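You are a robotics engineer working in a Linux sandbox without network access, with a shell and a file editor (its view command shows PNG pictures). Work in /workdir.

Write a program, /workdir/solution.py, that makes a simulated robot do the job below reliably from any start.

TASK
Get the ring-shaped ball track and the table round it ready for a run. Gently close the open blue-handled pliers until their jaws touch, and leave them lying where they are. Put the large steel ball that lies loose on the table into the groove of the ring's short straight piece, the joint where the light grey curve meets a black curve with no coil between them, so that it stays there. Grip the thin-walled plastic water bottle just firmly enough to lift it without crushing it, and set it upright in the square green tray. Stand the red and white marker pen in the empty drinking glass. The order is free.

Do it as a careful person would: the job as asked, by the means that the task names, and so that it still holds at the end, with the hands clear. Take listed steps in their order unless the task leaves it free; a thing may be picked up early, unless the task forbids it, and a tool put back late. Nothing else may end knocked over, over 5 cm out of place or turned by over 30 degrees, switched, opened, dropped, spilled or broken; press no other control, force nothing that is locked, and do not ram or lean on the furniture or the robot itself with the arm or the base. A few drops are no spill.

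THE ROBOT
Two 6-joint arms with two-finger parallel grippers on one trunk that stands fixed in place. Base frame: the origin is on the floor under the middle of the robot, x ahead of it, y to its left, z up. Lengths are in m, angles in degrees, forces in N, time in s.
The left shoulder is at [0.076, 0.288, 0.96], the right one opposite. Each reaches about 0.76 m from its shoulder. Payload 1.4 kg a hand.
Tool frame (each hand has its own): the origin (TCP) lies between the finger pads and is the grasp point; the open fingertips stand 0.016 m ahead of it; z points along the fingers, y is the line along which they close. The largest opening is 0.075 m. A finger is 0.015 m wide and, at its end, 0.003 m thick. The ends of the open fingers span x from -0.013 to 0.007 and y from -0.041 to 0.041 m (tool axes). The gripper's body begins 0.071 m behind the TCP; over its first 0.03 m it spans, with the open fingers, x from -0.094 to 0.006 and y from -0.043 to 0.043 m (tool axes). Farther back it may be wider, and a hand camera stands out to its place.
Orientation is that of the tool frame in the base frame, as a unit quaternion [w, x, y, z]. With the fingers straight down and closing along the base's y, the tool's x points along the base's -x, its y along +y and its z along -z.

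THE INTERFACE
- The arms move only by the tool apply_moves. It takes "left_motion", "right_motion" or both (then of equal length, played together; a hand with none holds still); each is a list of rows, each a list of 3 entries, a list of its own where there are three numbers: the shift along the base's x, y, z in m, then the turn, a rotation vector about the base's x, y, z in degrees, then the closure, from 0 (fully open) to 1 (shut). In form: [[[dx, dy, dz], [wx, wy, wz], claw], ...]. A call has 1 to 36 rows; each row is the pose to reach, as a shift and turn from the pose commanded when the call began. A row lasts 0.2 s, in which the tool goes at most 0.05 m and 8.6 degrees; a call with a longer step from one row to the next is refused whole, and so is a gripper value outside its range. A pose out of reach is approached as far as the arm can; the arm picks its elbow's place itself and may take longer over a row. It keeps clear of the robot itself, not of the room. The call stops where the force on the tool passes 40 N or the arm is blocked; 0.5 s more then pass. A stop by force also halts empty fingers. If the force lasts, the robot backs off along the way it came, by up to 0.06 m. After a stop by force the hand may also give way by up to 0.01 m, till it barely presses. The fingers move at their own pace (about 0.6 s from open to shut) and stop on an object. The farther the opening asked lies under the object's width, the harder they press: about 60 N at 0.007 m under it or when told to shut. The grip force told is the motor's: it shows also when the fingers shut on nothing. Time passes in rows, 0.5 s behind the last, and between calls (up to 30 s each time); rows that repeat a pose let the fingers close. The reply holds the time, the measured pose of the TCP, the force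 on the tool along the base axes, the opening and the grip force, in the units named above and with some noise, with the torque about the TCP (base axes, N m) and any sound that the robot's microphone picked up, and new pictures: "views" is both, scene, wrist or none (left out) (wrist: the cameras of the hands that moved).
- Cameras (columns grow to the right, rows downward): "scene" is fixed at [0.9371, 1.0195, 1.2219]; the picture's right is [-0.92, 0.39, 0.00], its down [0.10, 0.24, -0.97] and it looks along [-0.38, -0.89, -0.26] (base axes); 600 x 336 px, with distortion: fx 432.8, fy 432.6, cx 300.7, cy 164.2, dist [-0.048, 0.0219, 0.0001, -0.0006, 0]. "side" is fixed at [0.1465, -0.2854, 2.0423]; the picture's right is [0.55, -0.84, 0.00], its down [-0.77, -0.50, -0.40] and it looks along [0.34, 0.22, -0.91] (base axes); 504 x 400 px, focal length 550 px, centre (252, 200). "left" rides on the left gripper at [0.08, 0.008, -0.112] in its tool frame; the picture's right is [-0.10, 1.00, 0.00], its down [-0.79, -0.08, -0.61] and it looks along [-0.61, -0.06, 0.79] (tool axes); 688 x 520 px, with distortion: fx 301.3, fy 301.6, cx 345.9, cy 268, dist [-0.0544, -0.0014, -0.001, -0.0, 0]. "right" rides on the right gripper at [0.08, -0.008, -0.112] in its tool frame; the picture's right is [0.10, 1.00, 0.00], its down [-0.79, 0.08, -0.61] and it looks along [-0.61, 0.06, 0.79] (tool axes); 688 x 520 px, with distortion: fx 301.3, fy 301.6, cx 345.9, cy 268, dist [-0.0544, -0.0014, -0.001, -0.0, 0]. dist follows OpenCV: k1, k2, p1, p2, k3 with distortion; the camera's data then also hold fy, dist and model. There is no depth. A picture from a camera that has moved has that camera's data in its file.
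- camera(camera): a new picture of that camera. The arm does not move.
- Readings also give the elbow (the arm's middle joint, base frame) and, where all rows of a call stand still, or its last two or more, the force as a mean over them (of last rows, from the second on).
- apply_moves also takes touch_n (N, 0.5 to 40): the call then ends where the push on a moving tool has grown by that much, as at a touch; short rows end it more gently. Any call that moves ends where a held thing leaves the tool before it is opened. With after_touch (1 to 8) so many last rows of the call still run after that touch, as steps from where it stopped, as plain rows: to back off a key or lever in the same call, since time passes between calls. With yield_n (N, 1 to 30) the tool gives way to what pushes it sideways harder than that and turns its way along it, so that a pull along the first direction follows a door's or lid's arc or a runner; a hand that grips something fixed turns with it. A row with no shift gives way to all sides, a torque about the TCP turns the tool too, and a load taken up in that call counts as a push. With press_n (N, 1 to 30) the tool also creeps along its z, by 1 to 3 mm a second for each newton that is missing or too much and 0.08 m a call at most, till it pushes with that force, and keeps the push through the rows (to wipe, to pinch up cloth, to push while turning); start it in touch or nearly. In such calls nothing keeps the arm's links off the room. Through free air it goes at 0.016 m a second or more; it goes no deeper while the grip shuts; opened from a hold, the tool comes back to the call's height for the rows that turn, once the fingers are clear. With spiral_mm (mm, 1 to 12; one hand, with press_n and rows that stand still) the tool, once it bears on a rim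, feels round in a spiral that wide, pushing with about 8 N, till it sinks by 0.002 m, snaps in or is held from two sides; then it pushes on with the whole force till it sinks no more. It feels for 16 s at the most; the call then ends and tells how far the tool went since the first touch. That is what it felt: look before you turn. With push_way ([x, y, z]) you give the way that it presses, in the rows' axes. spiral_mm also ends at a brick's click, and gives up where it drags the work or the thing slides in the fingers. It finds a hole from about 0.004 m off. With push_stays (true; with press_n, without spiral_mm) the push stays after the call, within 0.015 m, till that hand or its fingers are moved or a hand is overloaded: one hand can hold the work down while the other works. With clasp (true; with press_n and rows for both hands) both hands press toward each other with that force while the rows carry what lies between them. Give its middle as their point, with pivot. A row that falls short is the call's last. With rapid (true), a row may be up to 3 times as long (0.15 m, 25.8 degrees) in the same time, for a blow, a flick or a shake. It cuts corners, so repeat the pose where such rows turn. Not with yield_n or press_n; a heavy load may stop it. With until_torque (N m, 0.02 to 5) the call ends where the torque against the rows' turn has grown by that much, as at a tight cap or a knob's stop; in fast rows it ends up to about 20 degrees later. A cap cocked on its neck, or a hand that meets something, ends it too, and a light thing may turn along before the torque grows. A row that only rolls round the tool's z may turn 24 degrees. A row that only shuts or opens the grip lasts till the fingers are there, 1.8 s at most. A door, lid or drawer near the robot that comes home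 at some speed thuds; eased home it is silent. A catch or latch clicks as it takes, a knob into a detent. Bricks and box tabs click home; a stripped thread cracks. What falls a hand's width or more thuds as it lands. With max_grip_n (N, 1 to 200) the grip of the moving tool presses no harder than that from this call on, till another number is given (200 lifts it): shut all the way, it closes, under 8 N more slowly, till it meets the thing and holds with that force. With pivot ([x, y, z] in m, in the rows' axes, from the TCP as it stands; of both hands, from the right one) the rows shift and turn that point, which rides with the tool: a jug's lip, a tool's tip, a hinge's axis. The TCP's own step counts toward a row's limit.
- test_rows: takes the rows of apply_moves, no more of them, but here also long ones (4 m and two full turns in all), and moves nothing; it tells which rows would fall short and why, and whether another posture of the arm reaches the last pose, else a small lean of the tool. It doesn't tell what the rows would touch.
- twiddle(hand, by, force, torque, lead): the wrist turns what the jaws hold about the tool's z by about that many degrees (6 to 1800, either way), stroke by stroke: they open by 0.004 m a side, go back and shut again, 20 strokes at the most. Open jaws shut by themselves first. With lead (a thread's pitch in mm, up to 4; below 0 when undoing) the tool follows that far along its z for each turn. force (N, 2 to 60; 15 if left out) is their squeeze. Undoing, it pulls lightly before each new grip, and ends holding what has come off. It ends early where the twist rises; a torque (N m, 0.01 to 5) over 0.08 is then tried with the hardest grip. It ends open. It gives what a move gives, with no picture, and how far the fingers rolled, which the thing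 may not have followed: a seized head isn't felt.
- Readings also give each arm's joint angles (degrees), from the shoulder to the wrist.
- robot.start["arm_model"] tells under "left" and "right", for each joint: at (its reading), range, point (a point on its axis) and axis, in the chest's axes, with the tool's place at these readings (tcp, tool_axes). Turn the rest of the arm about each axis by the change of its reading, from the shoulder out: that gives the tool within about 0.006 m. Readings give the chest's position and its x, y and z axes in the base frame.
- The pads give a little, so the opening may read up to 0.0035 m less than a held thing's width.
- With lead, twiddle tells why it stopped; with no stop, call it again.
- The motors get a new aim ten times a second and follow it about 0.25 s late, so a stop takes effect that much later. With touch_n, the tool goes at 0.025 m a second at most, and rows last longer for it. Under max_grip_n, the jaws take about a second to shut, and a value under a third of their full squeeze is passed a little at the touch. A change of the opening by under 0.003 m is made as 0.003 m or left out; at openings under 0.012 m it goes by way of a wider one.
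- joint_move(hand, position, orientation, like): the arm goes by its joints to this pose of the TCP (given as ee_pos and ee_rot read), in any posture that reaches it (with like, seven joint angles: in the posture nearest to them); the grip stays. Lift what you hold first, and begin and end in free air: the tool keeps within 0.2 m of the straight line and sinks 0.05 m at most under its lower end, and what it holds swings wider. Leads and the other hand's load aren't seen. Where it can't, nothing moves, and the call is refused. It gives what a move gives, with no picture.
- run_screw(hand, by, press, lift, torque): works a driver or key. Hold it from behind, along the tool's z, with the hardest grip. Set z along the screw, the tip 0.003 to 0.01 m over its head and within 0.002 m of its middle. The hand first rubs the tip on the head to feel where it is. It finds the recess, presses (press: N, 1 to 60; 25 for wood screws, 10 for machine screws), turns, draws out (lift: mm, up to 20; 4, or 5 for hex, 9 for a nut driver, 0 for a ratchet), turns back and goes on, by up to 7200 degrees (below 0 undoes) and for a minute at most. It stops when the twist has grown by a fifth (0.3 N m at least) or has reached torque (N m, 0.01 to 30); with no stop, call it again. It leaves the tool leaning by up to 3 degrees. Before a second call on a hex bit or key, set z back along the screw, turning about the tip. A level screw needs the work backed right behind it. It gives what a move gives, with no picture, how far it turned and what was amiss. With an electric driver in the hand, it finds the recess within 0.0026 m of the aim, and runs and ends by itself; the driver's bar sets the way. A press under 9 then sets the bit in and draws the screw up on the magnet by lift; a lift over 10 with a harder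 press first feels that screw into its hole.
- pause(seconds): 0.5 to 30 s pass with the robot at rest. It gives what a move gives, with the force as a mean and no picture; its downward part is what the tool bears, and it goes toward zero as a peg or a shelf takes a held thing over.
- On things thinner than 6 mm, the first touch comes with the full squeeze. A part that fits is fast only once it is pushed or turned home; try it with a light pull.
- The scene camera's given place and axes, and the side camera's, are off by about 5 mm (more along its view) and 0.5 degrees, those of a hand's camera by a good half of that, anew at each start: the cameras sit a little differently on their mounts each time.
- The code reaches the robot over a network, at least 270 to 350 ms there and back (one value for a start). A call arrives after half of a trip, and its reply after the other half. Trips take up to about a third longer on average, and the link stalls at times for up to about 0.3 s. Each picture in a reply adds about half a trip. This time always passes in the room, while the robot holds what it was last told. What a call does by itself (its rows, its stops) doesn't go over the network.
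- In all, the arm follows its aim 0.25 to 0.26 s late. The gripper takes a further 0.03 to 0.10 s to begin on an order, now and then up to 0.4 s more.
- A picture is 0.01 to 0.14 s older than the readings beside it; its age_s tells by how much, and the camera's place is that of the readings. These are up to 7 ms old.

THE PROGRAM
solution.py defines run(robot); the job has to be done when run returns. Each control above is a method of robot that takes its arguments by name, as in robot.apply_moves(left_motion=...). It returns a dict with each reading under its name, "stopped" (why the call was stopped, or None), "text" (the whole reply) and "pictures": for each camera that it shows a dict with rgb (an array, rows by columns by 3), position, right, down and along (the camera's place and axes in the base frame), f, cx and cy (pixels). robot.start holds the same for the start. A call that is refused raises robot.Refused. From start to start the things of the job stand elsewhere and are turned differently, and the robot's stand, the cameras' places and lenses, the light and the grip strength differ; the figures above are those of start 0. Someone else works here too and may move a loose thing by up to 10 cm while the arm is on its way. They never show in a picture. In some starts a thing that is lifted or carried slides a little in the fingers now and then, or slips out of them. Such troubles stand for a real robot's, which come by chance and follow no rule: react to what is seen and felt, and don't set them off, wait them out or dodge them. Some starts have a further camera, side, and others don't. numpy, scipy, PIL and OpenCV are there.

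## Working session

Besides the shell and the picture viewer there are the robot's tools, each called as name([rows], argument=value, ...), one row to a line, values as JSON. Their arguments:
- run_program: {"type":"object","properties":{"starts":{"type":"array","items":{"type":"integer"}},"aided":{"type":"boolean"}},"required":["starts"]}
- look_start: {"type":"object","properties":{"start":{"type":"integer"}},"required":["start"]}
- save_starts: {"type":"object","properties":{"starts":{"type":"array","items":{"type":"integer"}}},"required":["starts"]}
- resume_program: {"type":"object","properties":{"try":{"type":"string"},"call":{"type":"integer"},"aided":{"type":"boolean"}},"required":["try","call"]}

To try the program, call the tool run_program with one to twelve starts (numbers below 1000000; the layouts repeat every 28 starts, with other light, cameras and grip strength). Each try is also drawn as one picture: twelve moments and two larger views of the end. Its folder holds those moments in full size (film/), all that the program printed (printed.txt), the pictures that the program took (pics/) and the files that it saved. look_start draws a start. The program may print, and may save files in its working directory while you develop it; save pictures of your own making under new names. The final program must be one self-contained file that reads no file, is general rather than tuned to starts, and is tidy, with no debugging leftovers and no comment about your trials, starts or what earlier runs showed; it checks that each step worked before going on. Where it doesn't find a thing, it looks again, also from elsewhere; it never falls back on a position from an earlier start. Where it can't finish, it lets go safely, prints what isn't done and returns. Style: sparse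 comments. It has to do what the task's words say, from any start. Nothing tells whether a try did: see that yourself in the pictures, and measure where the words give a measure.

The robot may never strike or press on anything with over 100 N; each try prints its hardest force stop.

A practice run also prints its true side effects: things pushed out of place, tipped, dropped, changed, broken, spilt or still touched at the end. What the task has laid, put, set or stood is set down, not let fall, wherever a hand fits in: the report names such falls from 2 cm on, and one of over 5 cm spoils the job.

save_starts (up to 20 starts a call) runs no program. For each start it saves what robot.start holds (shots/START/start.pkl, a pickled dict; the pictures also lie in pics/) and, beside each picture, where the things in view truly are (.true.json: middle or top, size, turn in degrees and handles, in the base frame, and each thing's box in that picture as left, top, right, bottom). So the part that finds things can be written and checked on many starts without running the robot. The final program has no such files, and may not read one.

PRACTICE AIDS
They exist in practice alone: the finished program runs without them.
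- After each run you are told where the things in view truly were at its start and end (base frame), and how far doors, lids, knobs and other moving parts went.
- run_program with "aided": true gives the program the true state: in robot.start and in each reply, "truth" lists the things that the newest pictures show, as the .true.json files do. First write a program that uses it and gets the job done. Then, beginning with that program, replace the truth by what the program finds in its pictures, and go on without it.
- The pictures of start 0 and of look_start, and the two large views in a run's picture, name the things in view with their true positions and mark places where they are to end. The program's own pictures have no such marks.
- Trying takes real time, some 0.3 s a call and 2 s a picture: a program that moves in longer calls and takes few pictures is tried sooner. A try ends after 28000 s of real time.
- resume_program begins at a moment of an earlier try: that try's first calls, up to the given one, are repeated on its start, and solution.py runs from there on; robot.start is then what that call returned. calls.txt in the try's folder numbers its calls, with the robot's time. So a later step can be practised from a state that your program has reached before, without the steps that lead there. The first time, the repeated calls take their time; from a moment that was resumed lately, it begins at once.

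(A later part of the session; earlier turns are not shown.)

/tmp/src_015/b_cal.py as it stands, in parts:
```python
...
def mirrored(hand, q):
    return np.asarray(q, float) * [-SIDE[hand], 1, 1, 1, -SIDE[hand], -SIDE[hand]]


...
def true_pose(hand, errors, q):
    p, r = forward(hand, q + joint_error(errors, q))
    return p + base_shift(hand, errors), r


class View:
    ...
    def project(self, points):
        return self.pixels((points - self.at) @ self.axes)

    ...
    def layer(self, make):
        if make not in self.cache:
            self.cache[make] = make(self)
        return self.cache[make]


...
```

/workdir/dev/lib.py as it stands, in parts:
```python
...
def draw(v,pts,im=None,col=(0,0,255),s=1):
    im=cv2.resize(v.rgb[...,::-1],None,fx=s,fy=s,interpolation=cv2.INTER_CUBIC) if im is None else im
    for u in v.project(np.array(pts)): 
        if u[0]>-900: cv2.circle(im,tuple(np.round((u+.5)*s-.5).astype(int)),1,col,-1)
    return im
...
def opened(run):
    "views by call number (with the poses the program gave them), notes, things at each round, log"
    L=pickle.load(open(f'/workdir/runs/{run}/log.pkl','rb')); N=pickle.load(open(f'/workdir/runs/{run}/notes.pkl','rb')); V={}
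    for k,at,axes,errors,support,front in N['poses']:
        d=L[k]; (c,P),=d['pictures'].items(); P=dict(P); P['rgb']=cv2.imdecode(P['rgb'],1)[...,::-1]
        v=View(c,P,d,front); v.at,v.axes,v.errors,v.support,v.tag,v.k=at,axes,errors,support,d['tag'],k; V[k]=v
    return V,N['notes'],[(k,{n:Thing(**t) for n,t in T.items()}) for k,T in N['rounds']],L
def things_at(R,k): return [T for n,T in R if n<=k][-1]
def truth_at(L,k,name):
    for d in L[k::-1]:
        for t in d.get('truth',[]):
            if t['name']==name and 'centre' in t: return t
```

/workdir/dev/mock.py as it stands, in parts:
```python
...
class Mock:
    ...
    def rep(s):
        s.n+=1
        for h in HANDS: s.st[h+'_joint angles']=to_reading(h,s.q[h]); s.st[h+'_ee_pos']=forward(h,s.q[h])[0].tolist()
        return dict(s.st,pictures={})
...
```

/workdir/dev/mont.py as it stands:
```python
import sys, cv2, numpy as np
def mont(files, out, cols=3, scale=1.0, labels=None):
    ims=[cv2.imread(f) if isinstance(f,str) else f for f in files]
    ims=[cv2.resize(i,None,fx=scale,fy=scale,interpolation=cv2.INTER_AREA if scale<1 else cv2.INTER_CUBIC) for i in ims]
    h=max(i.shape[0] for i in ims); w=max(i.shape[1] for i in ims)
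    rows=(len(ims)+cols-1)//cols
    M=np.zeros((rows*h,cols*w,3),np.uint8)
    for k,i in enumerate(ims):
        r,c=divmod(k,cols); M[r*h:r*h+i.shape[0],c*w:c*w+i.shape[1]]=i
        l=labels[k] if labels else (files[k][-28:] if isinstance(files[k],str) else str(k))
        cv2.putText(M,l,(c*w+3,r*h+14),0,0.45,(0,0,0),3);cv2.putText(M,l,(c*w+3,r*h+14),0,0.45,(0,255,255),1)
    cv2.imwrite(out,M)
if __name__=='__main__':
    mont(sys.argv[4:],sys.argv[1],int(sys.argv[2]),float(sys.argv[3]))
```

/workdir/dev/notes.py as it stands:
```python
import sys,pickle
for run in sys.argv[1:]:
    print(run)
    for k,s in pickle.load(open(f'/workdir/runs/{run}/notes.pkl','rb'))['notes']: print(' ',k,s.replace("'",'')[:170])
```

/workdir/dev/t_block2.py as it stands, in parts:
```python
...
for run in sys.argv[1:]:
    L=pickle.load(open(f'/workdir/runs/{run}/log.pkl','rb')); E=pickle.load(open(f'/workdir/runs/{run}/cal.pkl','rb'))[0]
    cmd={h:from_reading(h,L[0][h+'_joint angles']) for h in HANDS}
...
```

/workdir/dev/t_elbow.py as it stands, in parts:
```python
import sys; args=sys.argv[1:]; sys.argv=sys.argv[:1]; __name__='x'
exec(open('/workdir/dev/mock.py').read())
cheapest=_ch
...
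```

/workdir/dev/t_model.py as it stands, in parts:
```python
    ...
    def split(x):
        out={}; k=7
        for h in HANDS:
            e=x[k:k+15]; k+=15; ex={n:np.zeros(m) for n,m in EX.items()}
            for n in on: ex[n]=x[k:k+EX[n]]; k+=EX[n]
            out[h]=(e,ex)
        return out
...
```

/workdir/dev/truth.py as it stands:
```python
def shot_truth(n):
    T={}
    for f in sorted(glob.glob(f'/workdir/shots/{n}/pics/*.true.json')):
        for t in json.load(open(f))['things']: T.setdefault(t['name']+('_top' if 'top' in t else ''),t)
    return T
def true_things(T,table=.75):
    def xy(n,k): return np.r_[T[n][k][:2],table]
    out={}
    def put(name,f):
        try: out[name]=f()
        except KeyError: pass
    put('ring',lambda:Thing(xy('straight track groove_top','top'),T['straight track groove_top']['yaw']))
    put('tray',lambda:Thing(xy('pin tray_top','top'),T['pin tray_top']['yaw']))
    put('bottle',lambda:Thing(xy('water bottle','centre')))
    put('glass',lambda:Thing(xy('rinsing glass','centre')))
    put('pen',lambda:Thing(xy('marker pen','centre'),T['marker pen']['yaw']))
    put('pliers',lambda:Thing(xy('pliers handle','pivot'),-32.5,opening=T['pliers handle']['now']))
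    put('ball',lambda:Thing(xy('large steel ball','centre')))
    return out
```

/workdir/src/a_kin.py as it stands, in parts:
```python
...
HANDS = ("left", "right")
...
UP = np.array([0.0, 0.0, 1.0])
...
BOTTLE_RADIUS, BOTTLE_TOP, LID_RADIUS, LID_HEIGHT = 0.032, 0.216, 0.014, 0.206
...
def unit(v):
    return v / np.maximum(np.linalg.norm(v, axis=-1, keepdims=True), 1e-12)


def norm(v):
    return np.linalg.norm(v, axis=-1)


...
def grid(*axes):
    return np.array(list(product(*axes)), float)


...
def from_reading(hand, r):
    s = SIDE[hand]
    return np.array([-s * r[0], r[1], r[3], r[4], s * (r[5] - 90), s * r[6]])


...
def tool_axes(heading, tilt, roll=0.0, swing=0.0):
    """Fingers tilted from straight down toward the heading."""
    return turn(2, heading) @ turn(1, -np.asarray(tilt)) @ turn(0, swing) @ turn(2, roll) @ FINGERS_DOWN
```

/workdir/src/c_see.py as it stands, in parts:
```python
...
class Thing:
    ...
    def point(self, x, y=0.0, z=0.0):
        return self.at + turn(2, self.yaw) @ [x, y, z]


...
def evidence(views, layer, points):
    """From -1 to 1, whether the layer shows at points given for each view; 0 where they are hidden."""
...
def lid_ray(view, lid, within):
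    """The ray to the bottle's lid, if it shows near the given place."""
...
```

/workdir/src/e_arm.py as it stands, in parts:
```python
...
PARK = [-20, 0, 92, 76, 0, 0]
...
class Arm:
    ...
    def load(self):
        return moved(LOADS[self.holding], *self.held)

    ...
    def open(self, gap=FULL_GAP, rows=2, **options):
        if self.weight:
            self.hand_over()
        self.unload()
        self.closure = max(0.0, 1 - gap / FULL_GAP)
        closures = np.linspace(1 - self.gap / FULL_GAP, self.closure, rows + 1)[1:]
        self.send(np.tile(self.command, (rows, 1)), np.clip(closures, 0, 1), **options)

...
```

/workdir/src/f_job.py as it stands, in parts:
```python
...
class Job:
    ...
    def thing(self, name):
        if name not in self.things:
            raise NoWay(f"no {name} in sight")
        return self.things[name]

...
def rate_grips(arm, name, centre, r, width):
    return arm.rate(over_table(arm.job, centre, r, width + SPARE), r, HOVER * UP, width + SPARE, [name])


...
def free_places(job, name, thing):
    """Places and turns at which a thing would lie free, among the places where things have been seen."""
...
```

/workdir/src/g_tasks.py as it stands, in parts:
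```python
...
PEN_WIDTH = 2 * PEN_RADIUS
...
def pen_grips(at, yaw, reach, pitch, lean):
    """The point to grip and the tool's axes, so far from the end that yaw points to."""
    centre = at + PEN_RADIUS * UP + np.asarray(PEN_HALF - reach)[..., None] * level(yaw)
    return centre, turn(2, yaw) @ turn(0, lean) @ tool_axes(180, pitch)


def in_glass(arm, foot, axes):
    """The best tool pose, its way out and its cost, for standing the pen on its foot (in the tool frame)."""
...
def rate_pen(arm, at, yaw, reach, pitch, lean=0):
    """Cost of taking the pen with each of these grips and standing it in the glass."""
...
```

```bash
cd /workdir; export OMP_NUM_THREADS=1; cat runs/018_start130/printed.txt; python3 dev/notes.py 018_start130 | cut -c1-200; cat dev/mock.py
```

```text
260 stand the pen in the glass: no way to bring the pen to the glass
285 stand the pen in the glass: no way to bring the pen to the glass
309 stand the pen in the glass: no way to bring the pen to the glass
333 not done: stand the pen in the glass
stops []
t 870.0
018_start130
  51 support 1045 table 0.7462 [[-0.2, 0.1, 0.5, -3.1, -2.2, -2.2], [0.4, 0.1, 0.8, -0.6, -3.8, -0.9]]
  73 round {ring: 0.77, tray: 0.61, bottle: 0.6, glass: 0.68, pen: 0.69, pliers: 0.69, ball: 0.79} open 24
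  73 > close_pliers
  123 round {ring: 0.77, tray: 0.61, bottle: 0.61, glass: 0.67, pen: 0.71, pliers: 0.61, ball: 0.79} open -2
  123 > seat_ball
  191 round {ring: 0.78, tray: 0.61, bottle: 0.61, glass: 0.67, pen: 0.7, pliers: 0.61, seated b: 0.95} open -2
  191 > move_bottle
  260 round {ring: 0.78, tray: 0.4, bottle: 0.7, glass: 0.68, pen: 0.69, pliers: 0.61, seated b: 0.95} open -2
  260 > stand_pen
  260 stand the pen in the glass: no way to bring the pen to the glass
  285 round {ring: 0.78, tray: 0.41, bottle: 0.69, glass: 0.64, pen: 0.69, pliers: 0.61, seated b: 0.95} open -2
  285 > stand_pen
  285 stand the pen in the glass: no way to bring the pen to the glass
  309 round {ring: 0.79, tray: 0.41, bottle: 0.7, glass: 0.67, pen: 0.68, pliers: 0.61, seated b: 0.95} open -2
  309 > stand_pen
  309 stand the pen in the glass: no way to bring the pen to the glass
  333 round {ring: 0.78, tray: 0.41, bottle: 0.7, glass: 0.68, pen: 0.7, pliers: 0.62, seated b: 0.95} open -2
  333 not done: stand the pen in the glass
# kinematic mock: perfect arms, perception replaced by truth. usage: mock.py tasks starts...
exec(open('/workdir/dev/lib.py').read()); exec(open('/workdir/dev/truth.py').read())
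import types
class Mock:
    class Refused(Exception): pass
    def __init__(s,n):
        s.start=pickle.load(open(f'/workdir/shots/{n}/start.pkl','rb')); s.st={k:v for k,v in s.start.items() if k!='pictures'}
        s.st.update(stopped=None); s.q={h:from_reading(h,s.st[h+'_joint angles']) for h in HANDS}; s.n=0; s.rows=0; s.width=0; s.trace=[]
    def rep(s):
        s.n+=1
        for h in HANDS: s.st[h+'_joint angles']=to_reading(h,s.q[h]); s.st[h+'_ee_pos']=forward(h,s.q[h])[0].tolist()
        return dict(s.st,pictures={})
    def joint_move(s,hand,position,orientation,like): s.q[hand]=from_reading(hand,like); return s.rep()
    def pause(s,seconds): return s.rep()
    def camera(s,camera): return dict(pictures={camera:s.start['pictures'][camera]})
    def apply_moves(s,**k):
        for h in HANDS:
            rows=k.get(h+'_motion')
            if not rows: continue
            assert 1<=len(rows)<=36,len(rows)
            p0,r0=forward(h,s.q[h]); pl,rl=p0,r0
            for d,w,c in rows:
                p,r=p0+d,rotmat(np.radians(w))@r0
                assert norm(p-pl)<=.05 and np.degrees(norm(rotvec(r@rl.T)))<=8.6 and 0<=c<=1,(p-pl,np.degrees(norm(rotvec(r@rl.T))),c)
                pl,rl=p,r; q=inverse(h,p,r); s.rows+=1
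                if slack(q)<-2: print('   ROW SHORT',q)
                if np.isfinite(q).all(): s.q[h]=q
                s.trace.append((h,s.q[h]))
            s.st[h+'_finger_gap']=max(FULL_GAP*(1-c),s.width if c>.87 else 0); s.st[h+'_grip_force']=6*(c>.87)
        return s.rep()

beside_lid=lambda j,v: np.zeros(3)
bottle_slid=pen_slid=lambda *a: False
tray_in_place=lambda *a: True
find_standing_pen=lambda views,glass: Thing(glass.at,0)
Arm.look=lambda self,at_load=False: None
def mock_round(job):
    for a in job.arms.values(): a.park()
    T=job.things
    if 'standing pen' in T: T.pop('pen',None)
    if 'ball' in T and norm(T['ball'].at-T['ring'].at)<.02: T['seated ball']=Thing(T.pop('ball').at+.05*UP)
Job.look_round=mock_round
Job.confirm=lambda s,name,view,p,r:(p,r)
def wrap(step,done,do,w):
    def f(job):
        m=job.robot; t=time.time(); m.width=w; c=m.n; rows=m.rows; m.note=''
        try:
            do(job)
            if do==close_pliers: job.things['pliers'].opening=0
        finally: OUT.append('%s %s%.0fs'%(do.__name__[:11],m.note,time.time()-t))
    STEPS[step]=(done,f)
for (step,(done,do)),w in zip(list(STEPS.items()),(.009,.018,.064,.018)): wrap(step,done,do,w)
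_ch=cheapest
def cheapest(costs,what):
    k=_ch(costs,what); M.note+='%s%.1f '%('lr'[k[0]] if len(k)>1 else '',np.min(costs)); return k
def mock_cal(job):
    job.calibration=types.SimpleNamespace(table=.75,errors={h:ARM_USUAL for h in HANDS},locate=lambda v:None)
    job.things=true_things(shot_truth(job.robot.k)); job.on_table=[t.at[:2].copy() for t in job.things.values()]
    if SHAKE: shake(job)
Job.calibrate=mock_cal
SHAKE=int(os.environ.get('SHAKE',0))
def shake(job):
    rnd=np.random.default_rng(job.robot.k+100*SHAKE); name=rnd.choice(['ball','pen','glass','bottle','tray','pliers']); t=job.things[name]; at=t.at.copy()
    R={'ball':.012,'pen':.012,'glass':.04,'bottle':.032,'tray':.06,'pliers':.03}[name]
    for _ in range(200):
        t.at=at+rnd.uniform(.04,.1)*level(rnd.uniform(0,360))
        pts=np.array([t.point(x,0,.005) for x in {'pen':(-.06,-.03,0,.03,.06),'pliers':(-.07,-.03,.02)}.get(name,(0,))])
        d=min(s(pts).min() for s in job.solids(but=['table',name]))
        if d>R+.02 and t.at[0]>job.on_table[5][0]-.01 and t.at[1]>-.27 and norm(t.at-job.things['tray'].at)>.08*(name!='tray')-1e-9: break
    OUT.append(f'[{name} {(t.at-at)[:2].round(2)}]')
if __name__=='__main__':
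  for n in map(int,sys.argv[1:] or range(28)):
    M=Mock(n); M.k=n; OUT=[]; _p=print; print=lambda *a:OUT.append(' '.join(map(str,a)))
    try: run(M)
    finally: print=_p; print(n,' | '.join(OUT),'calls',M.n,flush=True)
```

View /workdir/runs/018_start130/film.png

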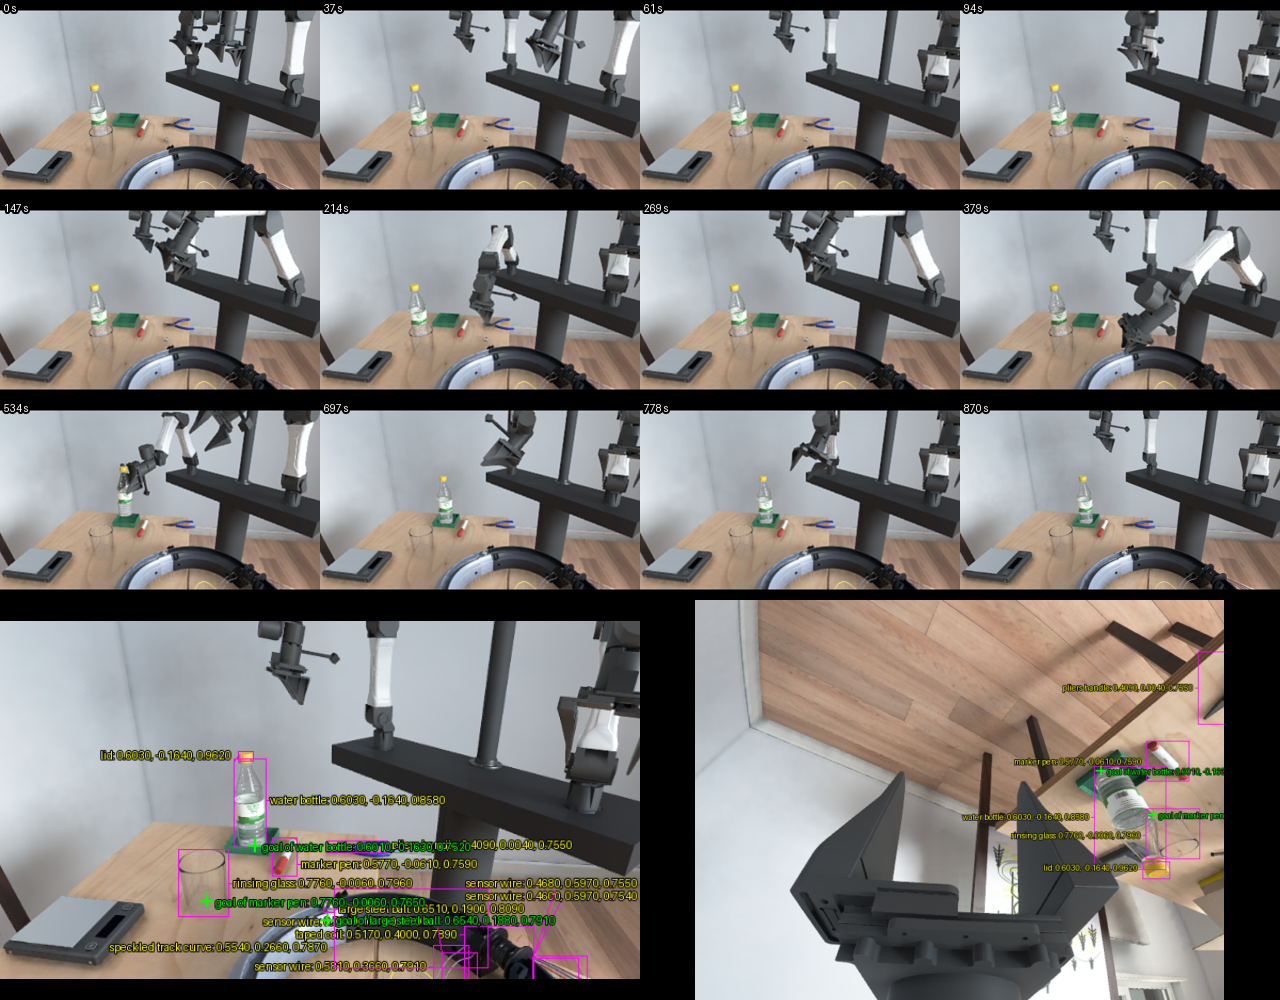

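```bash
cd /workdir; export OMP_NUM_THREADS=1; cat > dev/t_turn.py <<'E'
exec(open('/workdir/dev/mock.py').read().split("if __name__")[0])
run=sys.argv[1]; V,notes,R,L=opened(run); E,table,P=pickle.load(open(f'/workdir/runs/{run}/cal.pkl','rb'))
n=int(run.split('start')[1])%28
for k,T in R[2:4]:
    M=Mock(n); M.note=''; job=Job(M); job.calibration=types.SimpleNamespace(table=table,errors=E,locate=lambda v:None); job.things=dict(T); job.on_table=[t.at[:2] for t in R[0][1].values()]
    for a in job.arms.values(): a.errors=E[a.hand]; M.q[a.hand]=mirrored(a.hand,PARK)
    job.reading=M.rep()
    print({n:(np.round(t.at[:2],3).tolist(),round(t.yaw)) for n,t in T.items()})
    pen,arms=job.thing('pen'),list(job.arms.values())
    for arm in arms:
        out=[]
        for reach in (.095,.108,.12):
            for pitch in range(-30,41,10):
                axes=tool_axes(180,pitch).T; out.append(list(in_glass(arm,.01*UP+reach*axes[:,0],axes))[-1])
        print(arm.hand,'in glass\n',np.round(np.reshape(out,(3,-1)),1))
        end, reach, pitch, lean = grid((0, 180), (0.05, 0.068, 0.086), range(-45, 46, 15), range(-45, 46, 15)).T
        c=rate_grips(arm,'pen',*pen_grips(pen.at,pen.yaw+end,reach,pitch,lean),PEN_WIDTH); print('turn grips',np.isfinite(c).sum(),c.min())
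    at,yaw,effort=free_places(job,'pen',pen); print('places',len(at))
    reach, pitch = np.full(len(yaw), 0.108), np.zeros(len(yaw))
    for arm in arms:
        for more in (0,15):
            c=np.minimum(*(rate_pen(arm,at,yaw+end,reach,pitch+more) for end in (0,180))); print(arm.hand,more,np.isfinite(c).sum(),c.min(),at[c.argmin()],yaw[c.argmin()])
E
python3 dev/t_turn.py 018_start130
```

```text
{'ring': ([0.662, 0.189], 350), 'tray': ([0.604, -0.165], 44), 'bottle': ([0.745, -0.133], 0), 'glass': ([0.78, -0.01], 0), 'pen': ([0.58, -0.061], 44), 'pliers': ([0.46, -0.005], 324), 'seated ball': ([0.659, 0.187], 0)}
left in glass
 [[inf inf inf inf inf inf inf inf]
 [inf 7.3 5.3 inf inf inf inf inf]
 [inf 5.5 3.5 inf inf inf inf inf]]
turn grips 51 0.0
right in glass
 [[inf 4.4 7.8 inf inf inf inf inf]
 [inf 2.8 3.4 3.5 8.1 inf inf inf]
 [inf 2.5 2.2 2.7 inf inf inf inf]]
turn grips 42 0.0
places 549
left 0 0 inf [ 0.5202 -0.0306  0.7462] -61.5
left 15 0 inf [ 0.5202 -0.0306  0.7462] -61.5
right 0 2 5.532954230688814 [ 0.5502 -0.0306  0.7462] -91.5
right 15 0 inf [ 0.5202 -0.0306  0.7462] -61.5
{'ring': ([0.662, 0.189], 349), 'tray': ([0.604, -0.165], 44), 'bottle': ([0.609, -0.168], 0), 'glass': ([0.78, -0.01], 0), 'pen': ([0.58, -0.061], 42), 'pliers': ([0.46, -0.005], 324), 'seated ball': ([0.659, 0.187], 0)}
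left in glass
 [[inf inf inf inf inf inf inf inf]
 [inf 7.3 5.3 inf inf inf inf inf]
 [inf 5.5 3.5 inf inf inf inf inf]]
turn grips 50 0.0
right in glass
 [[inf 4.4 7.8 inf inf inf inf inf]
 [inf 2.7 3.5 3.5 8.1 inf inf inf]
 [inf 2.5 2.3 2.5 inf inf inf inf]]
turn grips 32 0.0
places 575
left 0 0 inf [ 0.5202 -0.0306  0.7462] -62.5
left 15 0 inf [ 0.5202 -0.0306  0.7462] -62.5
right 0 0 inf [ 0.5202 -0.0306  0.7462] -62.5
right 15 0 inf [ 0.5202 -0.0306  0.7462] -62.5
```

```bash
cd /workdir; export OMP_NUM_THREADS=1; cat > dev/t_place.py <<'E'
exec(open('/workdir/dev/lib.py').read())
for run in sys.argv[1:]:
    V,notes,R,L=opened(run); E,table,P=pickle.load(open(f'/workdir/runs/{run}/cal.pkl','rb'))
    ks=[k for k,d in enumerate(L) if d['tag']=='move_bottle']; T=things_at(R,ks[0])
    tb=lambda k:np.array(truth_at(L,k,'water bottle')['centre'])
    tt=[t for d in L for t in d.get('truth',[]) if t['name']=='pin tray']; tt=[np.array(t.get('top',t.get('centre'))) for t in (tt[0],tt[-1])]
    sq=[k for k in ks if 'max_grip_n' in L[k]['args']]; h=next(x for x in HANDS if x+'_motion' in L[sq[0]]['args'])
    err=[v.errors for k,v in V.items() if v.hand==h and k<sq[0]][-1]
    print(run,h,'est-true: bottle',np.round((T['bottle'].at-tb(ks[0]))[:2]*1e3),'tray',np.round((T['tray'].at-tt[0])[:2]*1e3),'tray moved',np.round((tt[1]-tt[0])[:2]*1e3))
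    for k in ks:
        d=L[k]
        if k>=sq[0]-2 and (h+'_motion' in d['args'] or k==sq[0]-2):
            p,r=true_pose(h,err,from_reading(h,d[h+'_joint angles'])); b=truth_at(L,k,'water bottle'); c=np.array(b['centre'])
            print('  ',k,'tcp-bottle(true) in tool',np.round((c-p)@r*1e3),'bottle-tray',np.round((c-tt[0])*1e3),'tilt',b.get('tilt'),'gap %.1f'%(d[h+'_finger_gap']*1e3),'tcp-tray(est)',np.round((p-T['tray'].at)*1e3))
            if d[h+'_finger_gap']>.07 and k>sq[0]+3 and norm(c-p)>.04: break
E
python3 dev/t_place.py 018_start133 018_start128 018_start119 018_start129
```

```text
018_start133 right est-true: bottle [-6.  1.] tray [1. 0.] tray moved [0. 0.]
   191 tcp-bottle(true) in tool [ 5. -0.  9.] bottle-tray [171. 164. 104.] tilt 0 gap 75.0 tcp-tray(est) [162. 161. 113.]
   193 tcp-bottle(true) in tool [ 3.  0. 10.] bottle-tray [171. 164. 104.] tilt 0 gap 62.4 tcp-tray(est) [161. 161. 112.]
   194 tcp-bottle(true) in tool [ 3.  0. 10.] bottle-tray [171. 164. 104.] tilt 0 gap 62.4 tcp-tray(est) [161. 161. 112.]
   195 tcp-bottle(true) in tool [ 8. -2. 12.] bottle-tray [155. 158. 136.] tilt 0 gap 62.4 tcp-tray(est) [144. 156. 149.]
   198 tcp-bottle(true) in tool [ 8.  2. 13.] bottle-tray [ 99. 104. 134.] tilt 1 gap 62.4 tcp-tray(est) [ 88.  97. 147.]
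   199 tcp-bottle(true) in tool [ 9.  2. 14.] bottle-tray [  8.   5. 141.] tilt 0 gap 62.4 tcp-tray(est) [ -3.  -3. 155.]
   202 tcp-bottle(true) in tool [ 8.  1. 14.] bottle-tray [  8.   5. 129.] tilt 1 gap 62.4 tcp-tray(est) [ -4.  -3. 142.]
   205 tcp-bottle(true) in tool [ 8. -1. 13.] bottle-tray [ 10.   4. 107.] tilt 1 gap 62.4 tcp-tray(est) [ -2.  -1. 120.]
   207 tcp-bottle(true) in tool [ 9. -0. 13.] bottle-tray [ 11.   4. 106.] tilt 0 gap 62.4 tcp-tray(est) [ -1.  -2. 119.]
   209 tcp-bottle(true) in tool [ 6. -0. 14.] bottle-tray [ 11.   5. 106.] tilt 0 gap 62.4 tcp-tray(est) [ -2.  -2. 117.]
   211 tcp-bottle(true) in tool [ 7. -1. 14.] bottle-tray [ 12.   4. 106.] tilt 0 gap 75.0 tcp-tray(est) [ -1.  -2. 118.]
   213 tcp-bottle(true) in tool [-6. -2. 83.] bottle-tray [ 12.   4. 106.] tilt 0 gap 75.0 tcp-tray(est) [-63. -35. 117.]
018_start128 left est-true: bottle [-6. -0.] tray [ 2. -0.] tray moved [0. 0.]
   186 tcp-bottle(true) in tool [ 5. -5. 10.] bottle-tray [188. 149. 104.] tilt 0 gap 74.5 tcp-tray(est) [182. 159. 115.]
   188 tcp-bottle(true) in tool [ 4. -2.  9.] bottle-tray [189. 149. 105.] tilt 0 gap 63.0 tcp-tray(est) [182. 156. 115.]
   189 tcp-bottle(true) in tool [ 4. -2.  9.] bottle-tray [189. 149. 105.] tilt 0 gap 63.0 tcp-tray(est) [182. 156. 115.]
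   190 tcp-bottle(true) in tool [ 9. -4. 11.] bottle-tray [170. 159. 131.] tilt 2 gap 62.8 tcp-tray(est) [164. 168. 146.]
   193 tcp-bottle(true) in tool [ 9. -1.  9.] bottle-tray [160. 141. 178.] tilt 1 gap 62.8 tcp-tray(est) [154. 147. 193.]
   194 tcp-bottle(true) in tool [ 9. -2. 10.] bottle-tray [ 62.  54. 171.] tilt 0 gap 62.8 tcp-tray(est) [ 55.  61. 186.]
   195 tcp-bottle(true) in tool [ 9. -2. 10.] bottle-tray [  2.  -5. 147.] tilt 2 gap 62.8 tcp-tray(est) [ -3.   3. 162.]
   198 tcp-bottle(true) in tool [10. -2. 11.] bottle-tray [  2.  -6. 128.] tilt 1 gap 62.8 tcp-tray(est) [ -3.   3. 143.]
   200 tcp-bottle(true) in tool [ 9. -2. 10.] bottle-tray [  4.  -7. 107.] tilt 2 gap 62.8 tcp-tray(est) [ -1.   2. 122.]
   202 tcp-bottle(true) in tool [ 9. -4. 11.] bottle-tray [  5.  -8. 107.] tilt 2 gap 62.8 tcp-tray(est) [  1.   3. 122.]
   204 tcp-bottle(true) in tool [ 8. -3. 11.] bottle-tray [  5.  -9. 107.] tilt 1 gap 63.0 tcp-tray(est) [  0.   1. 120.]
   206 tcp-bottle(true) in tool [ 8. -2. 13.] bottle-tray [  7. -10. 106.] tilt 0 gap 75.0 tcp-tray(est) [  0.   1. 120.]
   208 tcp-bottle(true) in tool [-6. -1. 82.] bottle-tray [  7. -10. 106.] tilt 0 gap 75.0 tcp-tray(est) [-35.  61. 118.]
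018_start119 right est-true: bottle [ 8. -3.] tray [ 3. -3.] tray moved [0. 0.]
   192 tcp-bottle(true) in tool [7. 4. 1.] bottle-tray [212.   3. 104.] tilt 0 gap 75.0 tcp-tray(est) [211.   3. 114.]
   194 tcp-bottle(true) in tool [ 7.  3. -0.] bottle-tray [212.   2. 105.] tilt 0 gap 62.6 tcp-tray(est) [211.   4. 115.]
   195 tcp-bottle(true) in tool [ 7.  3. -0.] bottle-tray [212.   2. 105.] tilt 0 gap 62.6 tcp-tray(est) [211.   4. 115.]
   196 tcp-bottle(true) in tool [9. 7. 2.] bottle-tray [191.  -4. 131.] tilt 2 gap 62.6 tcp-tray(est) [191.  -7. 143.]
   199 tcp-bottle(true) in tool [11.  3.  2.] bottle-tray [115.  -7. 133.] tilt 1 gap 62.6 tcp-tray(est) [114.  -7. 147.]
   200 tcp-bottle(true) in tool [14.  4.  3.] bottle-tray [ -1.  -2. 143.] tilt 1 gap 62.6 tcp-tray(est) [ -3.  -2. 160.]
   203 tcp-bottle(true) in tool [13.  3.  4.] bottle-tray [ -1.  -2. 130.] tilt 2 gap 62.6 tcp-tray(est) [ -4.  -2. 146.]
   205 tcp-bottle(true) in tool [14.  5.  4.] bottle-tray [  1.   0. 107.] tilt 2 gap 62.6 tcp-tray(est) [ -1.  -2. 124.]
   207 tcp-bottle(true) in tool [13.  4.  5.] bottle-tray [  2.   0. 107.] tilt 2 gap 62.6 tcp-tray(est) [ -2.  -2. 123.]
   209 tcp-bottle(true) in tool [12.  4.  4.] bottle-tray [  2.   0. 107.] tilt 2 gap 62.6 tcp-tray(est) [ -2.  -1. 122.]
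   211 tcp-bottle(true) in tool [ 8.  3. 10.] bottle-tray [  6.   2. 106.] tilt 0 gap 75.0 tcp-tray(est) [ -3.  -2. 118.]
   213 tcp-bottle(true) in tool [-6.  3. 79.] bottle-tray [  6.   2. 106.] tilt 0 gap 75.0 tcp-tray(est) [-65. -37. 116.]
018_start129 right est-true: bottle [1. 2.] tray [ 3. -3.] tray moved [0. 0.]
   196 tcp-bottle(true) in tool [ 5.  3. 10.] bottle-tray [209. -12. 104.] tilt 0 gap 75.0 tcp-tray(est) [198. -13. 116.]
   198 tcp-bottle(true) in tool [4. 4. 9.] bottle-tray [208. -11. 105.] tilt 0 gap 61.2 tcp-tray(est) [198. -13. 116.]
   199 tcp-bottle(true) in tool [4. 4. 9.] bottle-tray [208. -11. 105.] tilt 0 gap 61.2 tcp-tray(est) [198. -13. 116.]
   200 tcp-bottle(true) in tool [ 6.  4. 12.] bottle-tray [194. -13. 142.] tilt 0 gap 61.0 tcp-tray(est) [181. -16. 155.]
   203 tcp-bottle(true) in tool [ 7.  3. 13.] bottle-tray [121. -10. 137.] tilt 1 gap 61.0 tcp-tray(est) [107. -12. 152.]
   204 tcp-bottle(true) in tool [ 8.  3. 14.] bottle-tray [  5.  -1. 143.] tilt 1 gap 61.0 tcp-tray(est) [-10.  -3. 159.]
   207 tcp-bottle(true) in tool [ 7.  3. 14.] bottle-tray [  4.   2. 130.] tilt 0 gap 61.0 tcp-tray(est) [-11.   0. 145.]
   209 tcp-bottle(true) in tool [ 7.  6. 15.] bottle-tray [  6.   1. 106.] tilt 0 gap 61.0 tcp-tray(est) [ -9.  -3. 121.]
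   211 tcp-bottle(true) in tool [ 7.  6. 14.] bottle-tray [  7.   1. 106.] tilt 0 gap 61.0 tcp-tray(est) [ -8.  -4. 120.]
   213 tcp-bottle(true) in tool [ 7.  5. 14.] bottle-tray [  6.   1. 106.] tilt 0 gap 75.0 tcp-tray(est) [ -8.  -3. 120.]
   216 tcp-bottle(true) in tool [-9.  6. 84.] bottle-tray [  6.   1. 106.] tilt 0 gap 75.0 tcp-tray(est) [-78. -16. 116.]
```

```bash
cd /workdir; export OMP_NUM_THREADS=1; cat > dev/t_place2.py <<'E'
exec(open('/workdir/dev/lib.py').read())
for run in sys.argv[1:]:
    V,notes,R,L=opened(run); E,table,P=pickle.load(open(f'/workdir/runs/{run}/cal.pkl','rb'))
    ks=[k for k,d in enumerate(L) if d['tag']=='move_bottle']
    if not ks: continue
    sq=[k for k in ks if 'max_grip_n' in L[k]['args']]; sq=[k for k in sq if k>sq[-1]-4]; T=things_at(R,sq[0]); ks=[k for k in ks if k>max(n for n,_ in R if n<sq[0])]
    h=next(x for x in HANDS if x+'_motion' in L[sq[0]]['args'])
    tb=lambda k:np.array(truth_at(L,k,'water bottle')['centre'])
    tt=[t for d in L for t in d.get('truth',[]) if t['name']=='pin tray']; tt=np.array(tt[-1].get('top',tt[-1].get('centre')))
    own=[v for k,v in V.items() if v.hand==h and k<sq[0]][-1]; w=[v for k,v in V.items() if v.hand!=h and k<sq[0]][-1]
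    lid=T['bottle'].point(0,0,LID_HEIGHT); ray=lid_ray(own,lid,.016); rw=lid_ray(w,lid,.016)
    pose=lambda k:true_pose(h,own.errors,from_reading(h,L[k][h+'_joint angles']))
    ax=lambda r:np.array([unit(r[:,2]*[1,1,0]),np.cross(UP,unit(r[:,2]*[1,1,0]))])
    A0=ax(pose(sq[0])[1]); ko=[k for k in ks if k>sq[-1] and L[k][h+'_finger_gap']>.07][0]; A1=ax(pose(ko)[1])
    f=lambda v:np.round(v*1e3).astype(int)
    s=f'{run[1:3]}_{run[9:]} {h[0]} final {f(A1@(tb(ks[-1])-tt))} before-open {f(A1@(tb(ko-1)-tt))} overview err {f(A0@(T["bottle"].at-tb(ks[0])))} tray err {f(A1@(T["tray"].at-tt))}'
    if ray is not None:
        x=own.at+ray*(lid[2]-own.at[2])/ray[2]; s+=f' own-overview {f(A0@(x-lid))} elev {np.degrees(np.arcsin(ray[2])):.0f} sup {own.support}'
        if rw is not None:
            t=np.linalg.lstsq(np.c_[ray,-rw],w.at-own.at,rcond=None)[0]; s+=f' tri-overview {f(A0@(own.at+t[0]*ray-lid))} dz {f((own.at+t[0]*ray-lid)[2])}'
    print(s)
E
python3 dev/t_place2.py 018_start133 018_start128 018_start119 018_start129 018_start123 018_start130 018_start140 018_start115 015_start112 015_start119 015_start122 015_start126 015_start133
```

```text
18_133 r final [12 -2] before-open [12 -1] overview err [-5  3] tray err [1 0] own-overview [-5 -2] elev 38 sup 544 tri-overview [ 2 -1] dz 5
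18_128 l final [12  1] before-open [10  0] overview err [-4 -4] tray err [1 2] own-overview [-6  8] elev 39 sup 256 tri-overview [-1  8] dz 3
18_119 r final [ 6 -1] before-open [ 2 -1] overview err [ 6 -6] tray err [ 1 -4] own-overview [-14   3] elev 40 sup 502 tri-overview [-6  4] dz 7
18_129 r final [6 0] before-open [7 0] overview err [1 2] tray err [ 2 -4] own-overview [-7 -4] elev 37 sup 468 tri-overview [ 0 -4] dz 5
18_123 r final [3 2] before-open [1 2] overview err [ 6 -2] tray err [ 2 -2] own-overview [-15  -1] elev 36 sup 894 tri-overview [-5  0] dz 7
18_130 r final [ 2 -1] before-open [1 0] overview err [ 5 -3] tray err [ 2 -2] own-overview [-18   0] elev 38 sup 732 tri-overview [-7  1] dz 9
18_140 r final [-1  0] before-open [-2  1] overview err [ 7 -4] tray err [ 1 -2] own-overview [-15   0] elev 40 sup 838 tri-overview [-7  0] dz 6
18_115 r final [ 0 -1] before-open [ 1 -3] overview err [4 7] tray err [2 6] own-overview [-13   0] elev 39 sup 298 tri-overview [-6  0] dz 6
15_112 r final [-1 -2] before-open [-1 -2] overview err [ 6 -5] tray err [ 3 -5] own-overview [-15   3] elev 41 sup 822 tri-overview [-8  3] dz 6
15_119 r final [-1 -3] before-open [ 0 -1] overview err [ 6 -7] tray err [ 1 -5] own-overview [-15   3] elev 41 sup 545 tri-overview [-8  3] dz 6
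15_122 r final [ 2 -2] before-open [ 2 -1] overview err [ 2 -7] tray err [ 0 -4] own-overview [-12   5] elev 40 sup 19 tri-overview [-6  6] dz 4
15_126 r final [ 1 -4] before-open [ 2 -4] overview err [ 7 -2] tray err [ 4 -1] own-overview [-12   3] elev 40 sup 772 tri-overview [-6  3] dz 5
15_133 r final [15 -2] before-open [15 -2] overview err [-5  3] tray err [ 6 -3] own-overview [-3 -3] elev 39 sup 590 tri-overview [ 1 -3] dz 3
```

```bash
cd /workdir; export OMP_NUM_THREADS=1; cat > dev/t_moved.py <<'E'
import pickle,sys,numpy as np
for run in sys.argv[1:]:
    try: L=pickle.load(open(f'/workdir/runs/{run}/log.pkl','rb'))
    except Exception: continue
    last={}; out=[]
    for k,d in enumerate(L):
        for t in d.get('truth',[]):
            n=t['name']
            if n not in('large steel ball','water bottle','pin tray','marker pen','rinsing glass','long-nose pliers'): continue
            c=np.array(t.get('centre',t.get('top')))
            if n in last and np.linalg.norm((c-last[n])[:2])>.015:
                near=min(np.linalg.norm(np.array(e[h+'_ee_pos'])-x) for h in('left','right') for e in L[k-1:k+1] for x in (c,last[n]))
                held=any(e[h+'_grip_force']>2 for h in('left','right') for e in L[k-1:k+1])
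                if not held or near>.12: out.append(f'{k} {n} {np.round((c-last[n])*1e3).astype(int)} near {near:.2f} {d["tag"]}')
            last[n]=c
    print(run,out)
E
python3 dev/t_moved.py $(ls runs | grep -E "^01[1-8]"); cat runs/018_start140/printed.txt
```

```text
011_start1 []
012_start2 []
012_start4 []
012_start5 []
013_start2 ['25 large steel ball [-17   1  -1] near 0.02 press']
014_start5 []
015_start112 []
015_start115 []
015_start119 []
015_start122 []
015_start126 []
015_start133 ['226 pin tray [-13  -8 -15] near 0.12 move_bottle']
018_start115 ['200 pin tray [-14 -11  -8] near 0.17 move_bottle']
018_start119 []
018_start123 []
018_start128 []
018_start129 []
018_start130 []
018_start133 []
018_start140 []
181    doubt bottle True
181 set the bottle in the tray: no bottle at the known place
302    turn_pen True
396 all done
stops []
t 1047.0
```

```bash
cd /workdir; export OMP_NUM_THREADS=1; python3 - <<'E'
exec(open('/workdir/dev/lib.py').read())
V,notes,R,L=opened('018_start140')
T=things_at(R,181); lid=T['bottle'].point(0,0,LID_HEIGHT)
ks=[k for k in V if 170<k<232]; print(ks,[(V[k].hand,int(V[k].support)) for k in ks])
ims=[]
for k in ks:
    v=V[k]
    if v.tag!='move_bottle': continue
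    T=things_at(R,k); lid=T['bottle'].point(0,0,LID_HEIGHT)
    print(k,v.hand,v.project(lid),lid_ray(v,lid,.016) is not None,lid_ray(v,lid,.04) is not None,evidence([v],yellow,[lid[None,None]]).item())
    if len(ims)<2: ims.append(draw(v,[lid])); ims.append(cv2.cvtColor((v.layer(yellow)*255).astype(np.uint8),cv2.COLOR_GRAY2BGR))
cv2.imwrite('/tmp/a.png',np.hstack(ims))
E
```

```text
[174, 180, 192, 197, 202, 207, 213, 215, 223, 229] [('right', 765), ('right', 865), ('left', 1104), ('left', 1330), ('right', 539), ('right', 750), ('right', 838), ('left', 390), ('left', 376), ('left', 353)]
180 right [328.6891 320.8687] False False -1.0
213 right [332.1905 322.738 ] True True -1.0
215 left [422.6456 117.6559] True True 1.0
223 left [421.9203 116.7528] True True 1.0
229 left [421.347  116.4675] True True 1.0
```

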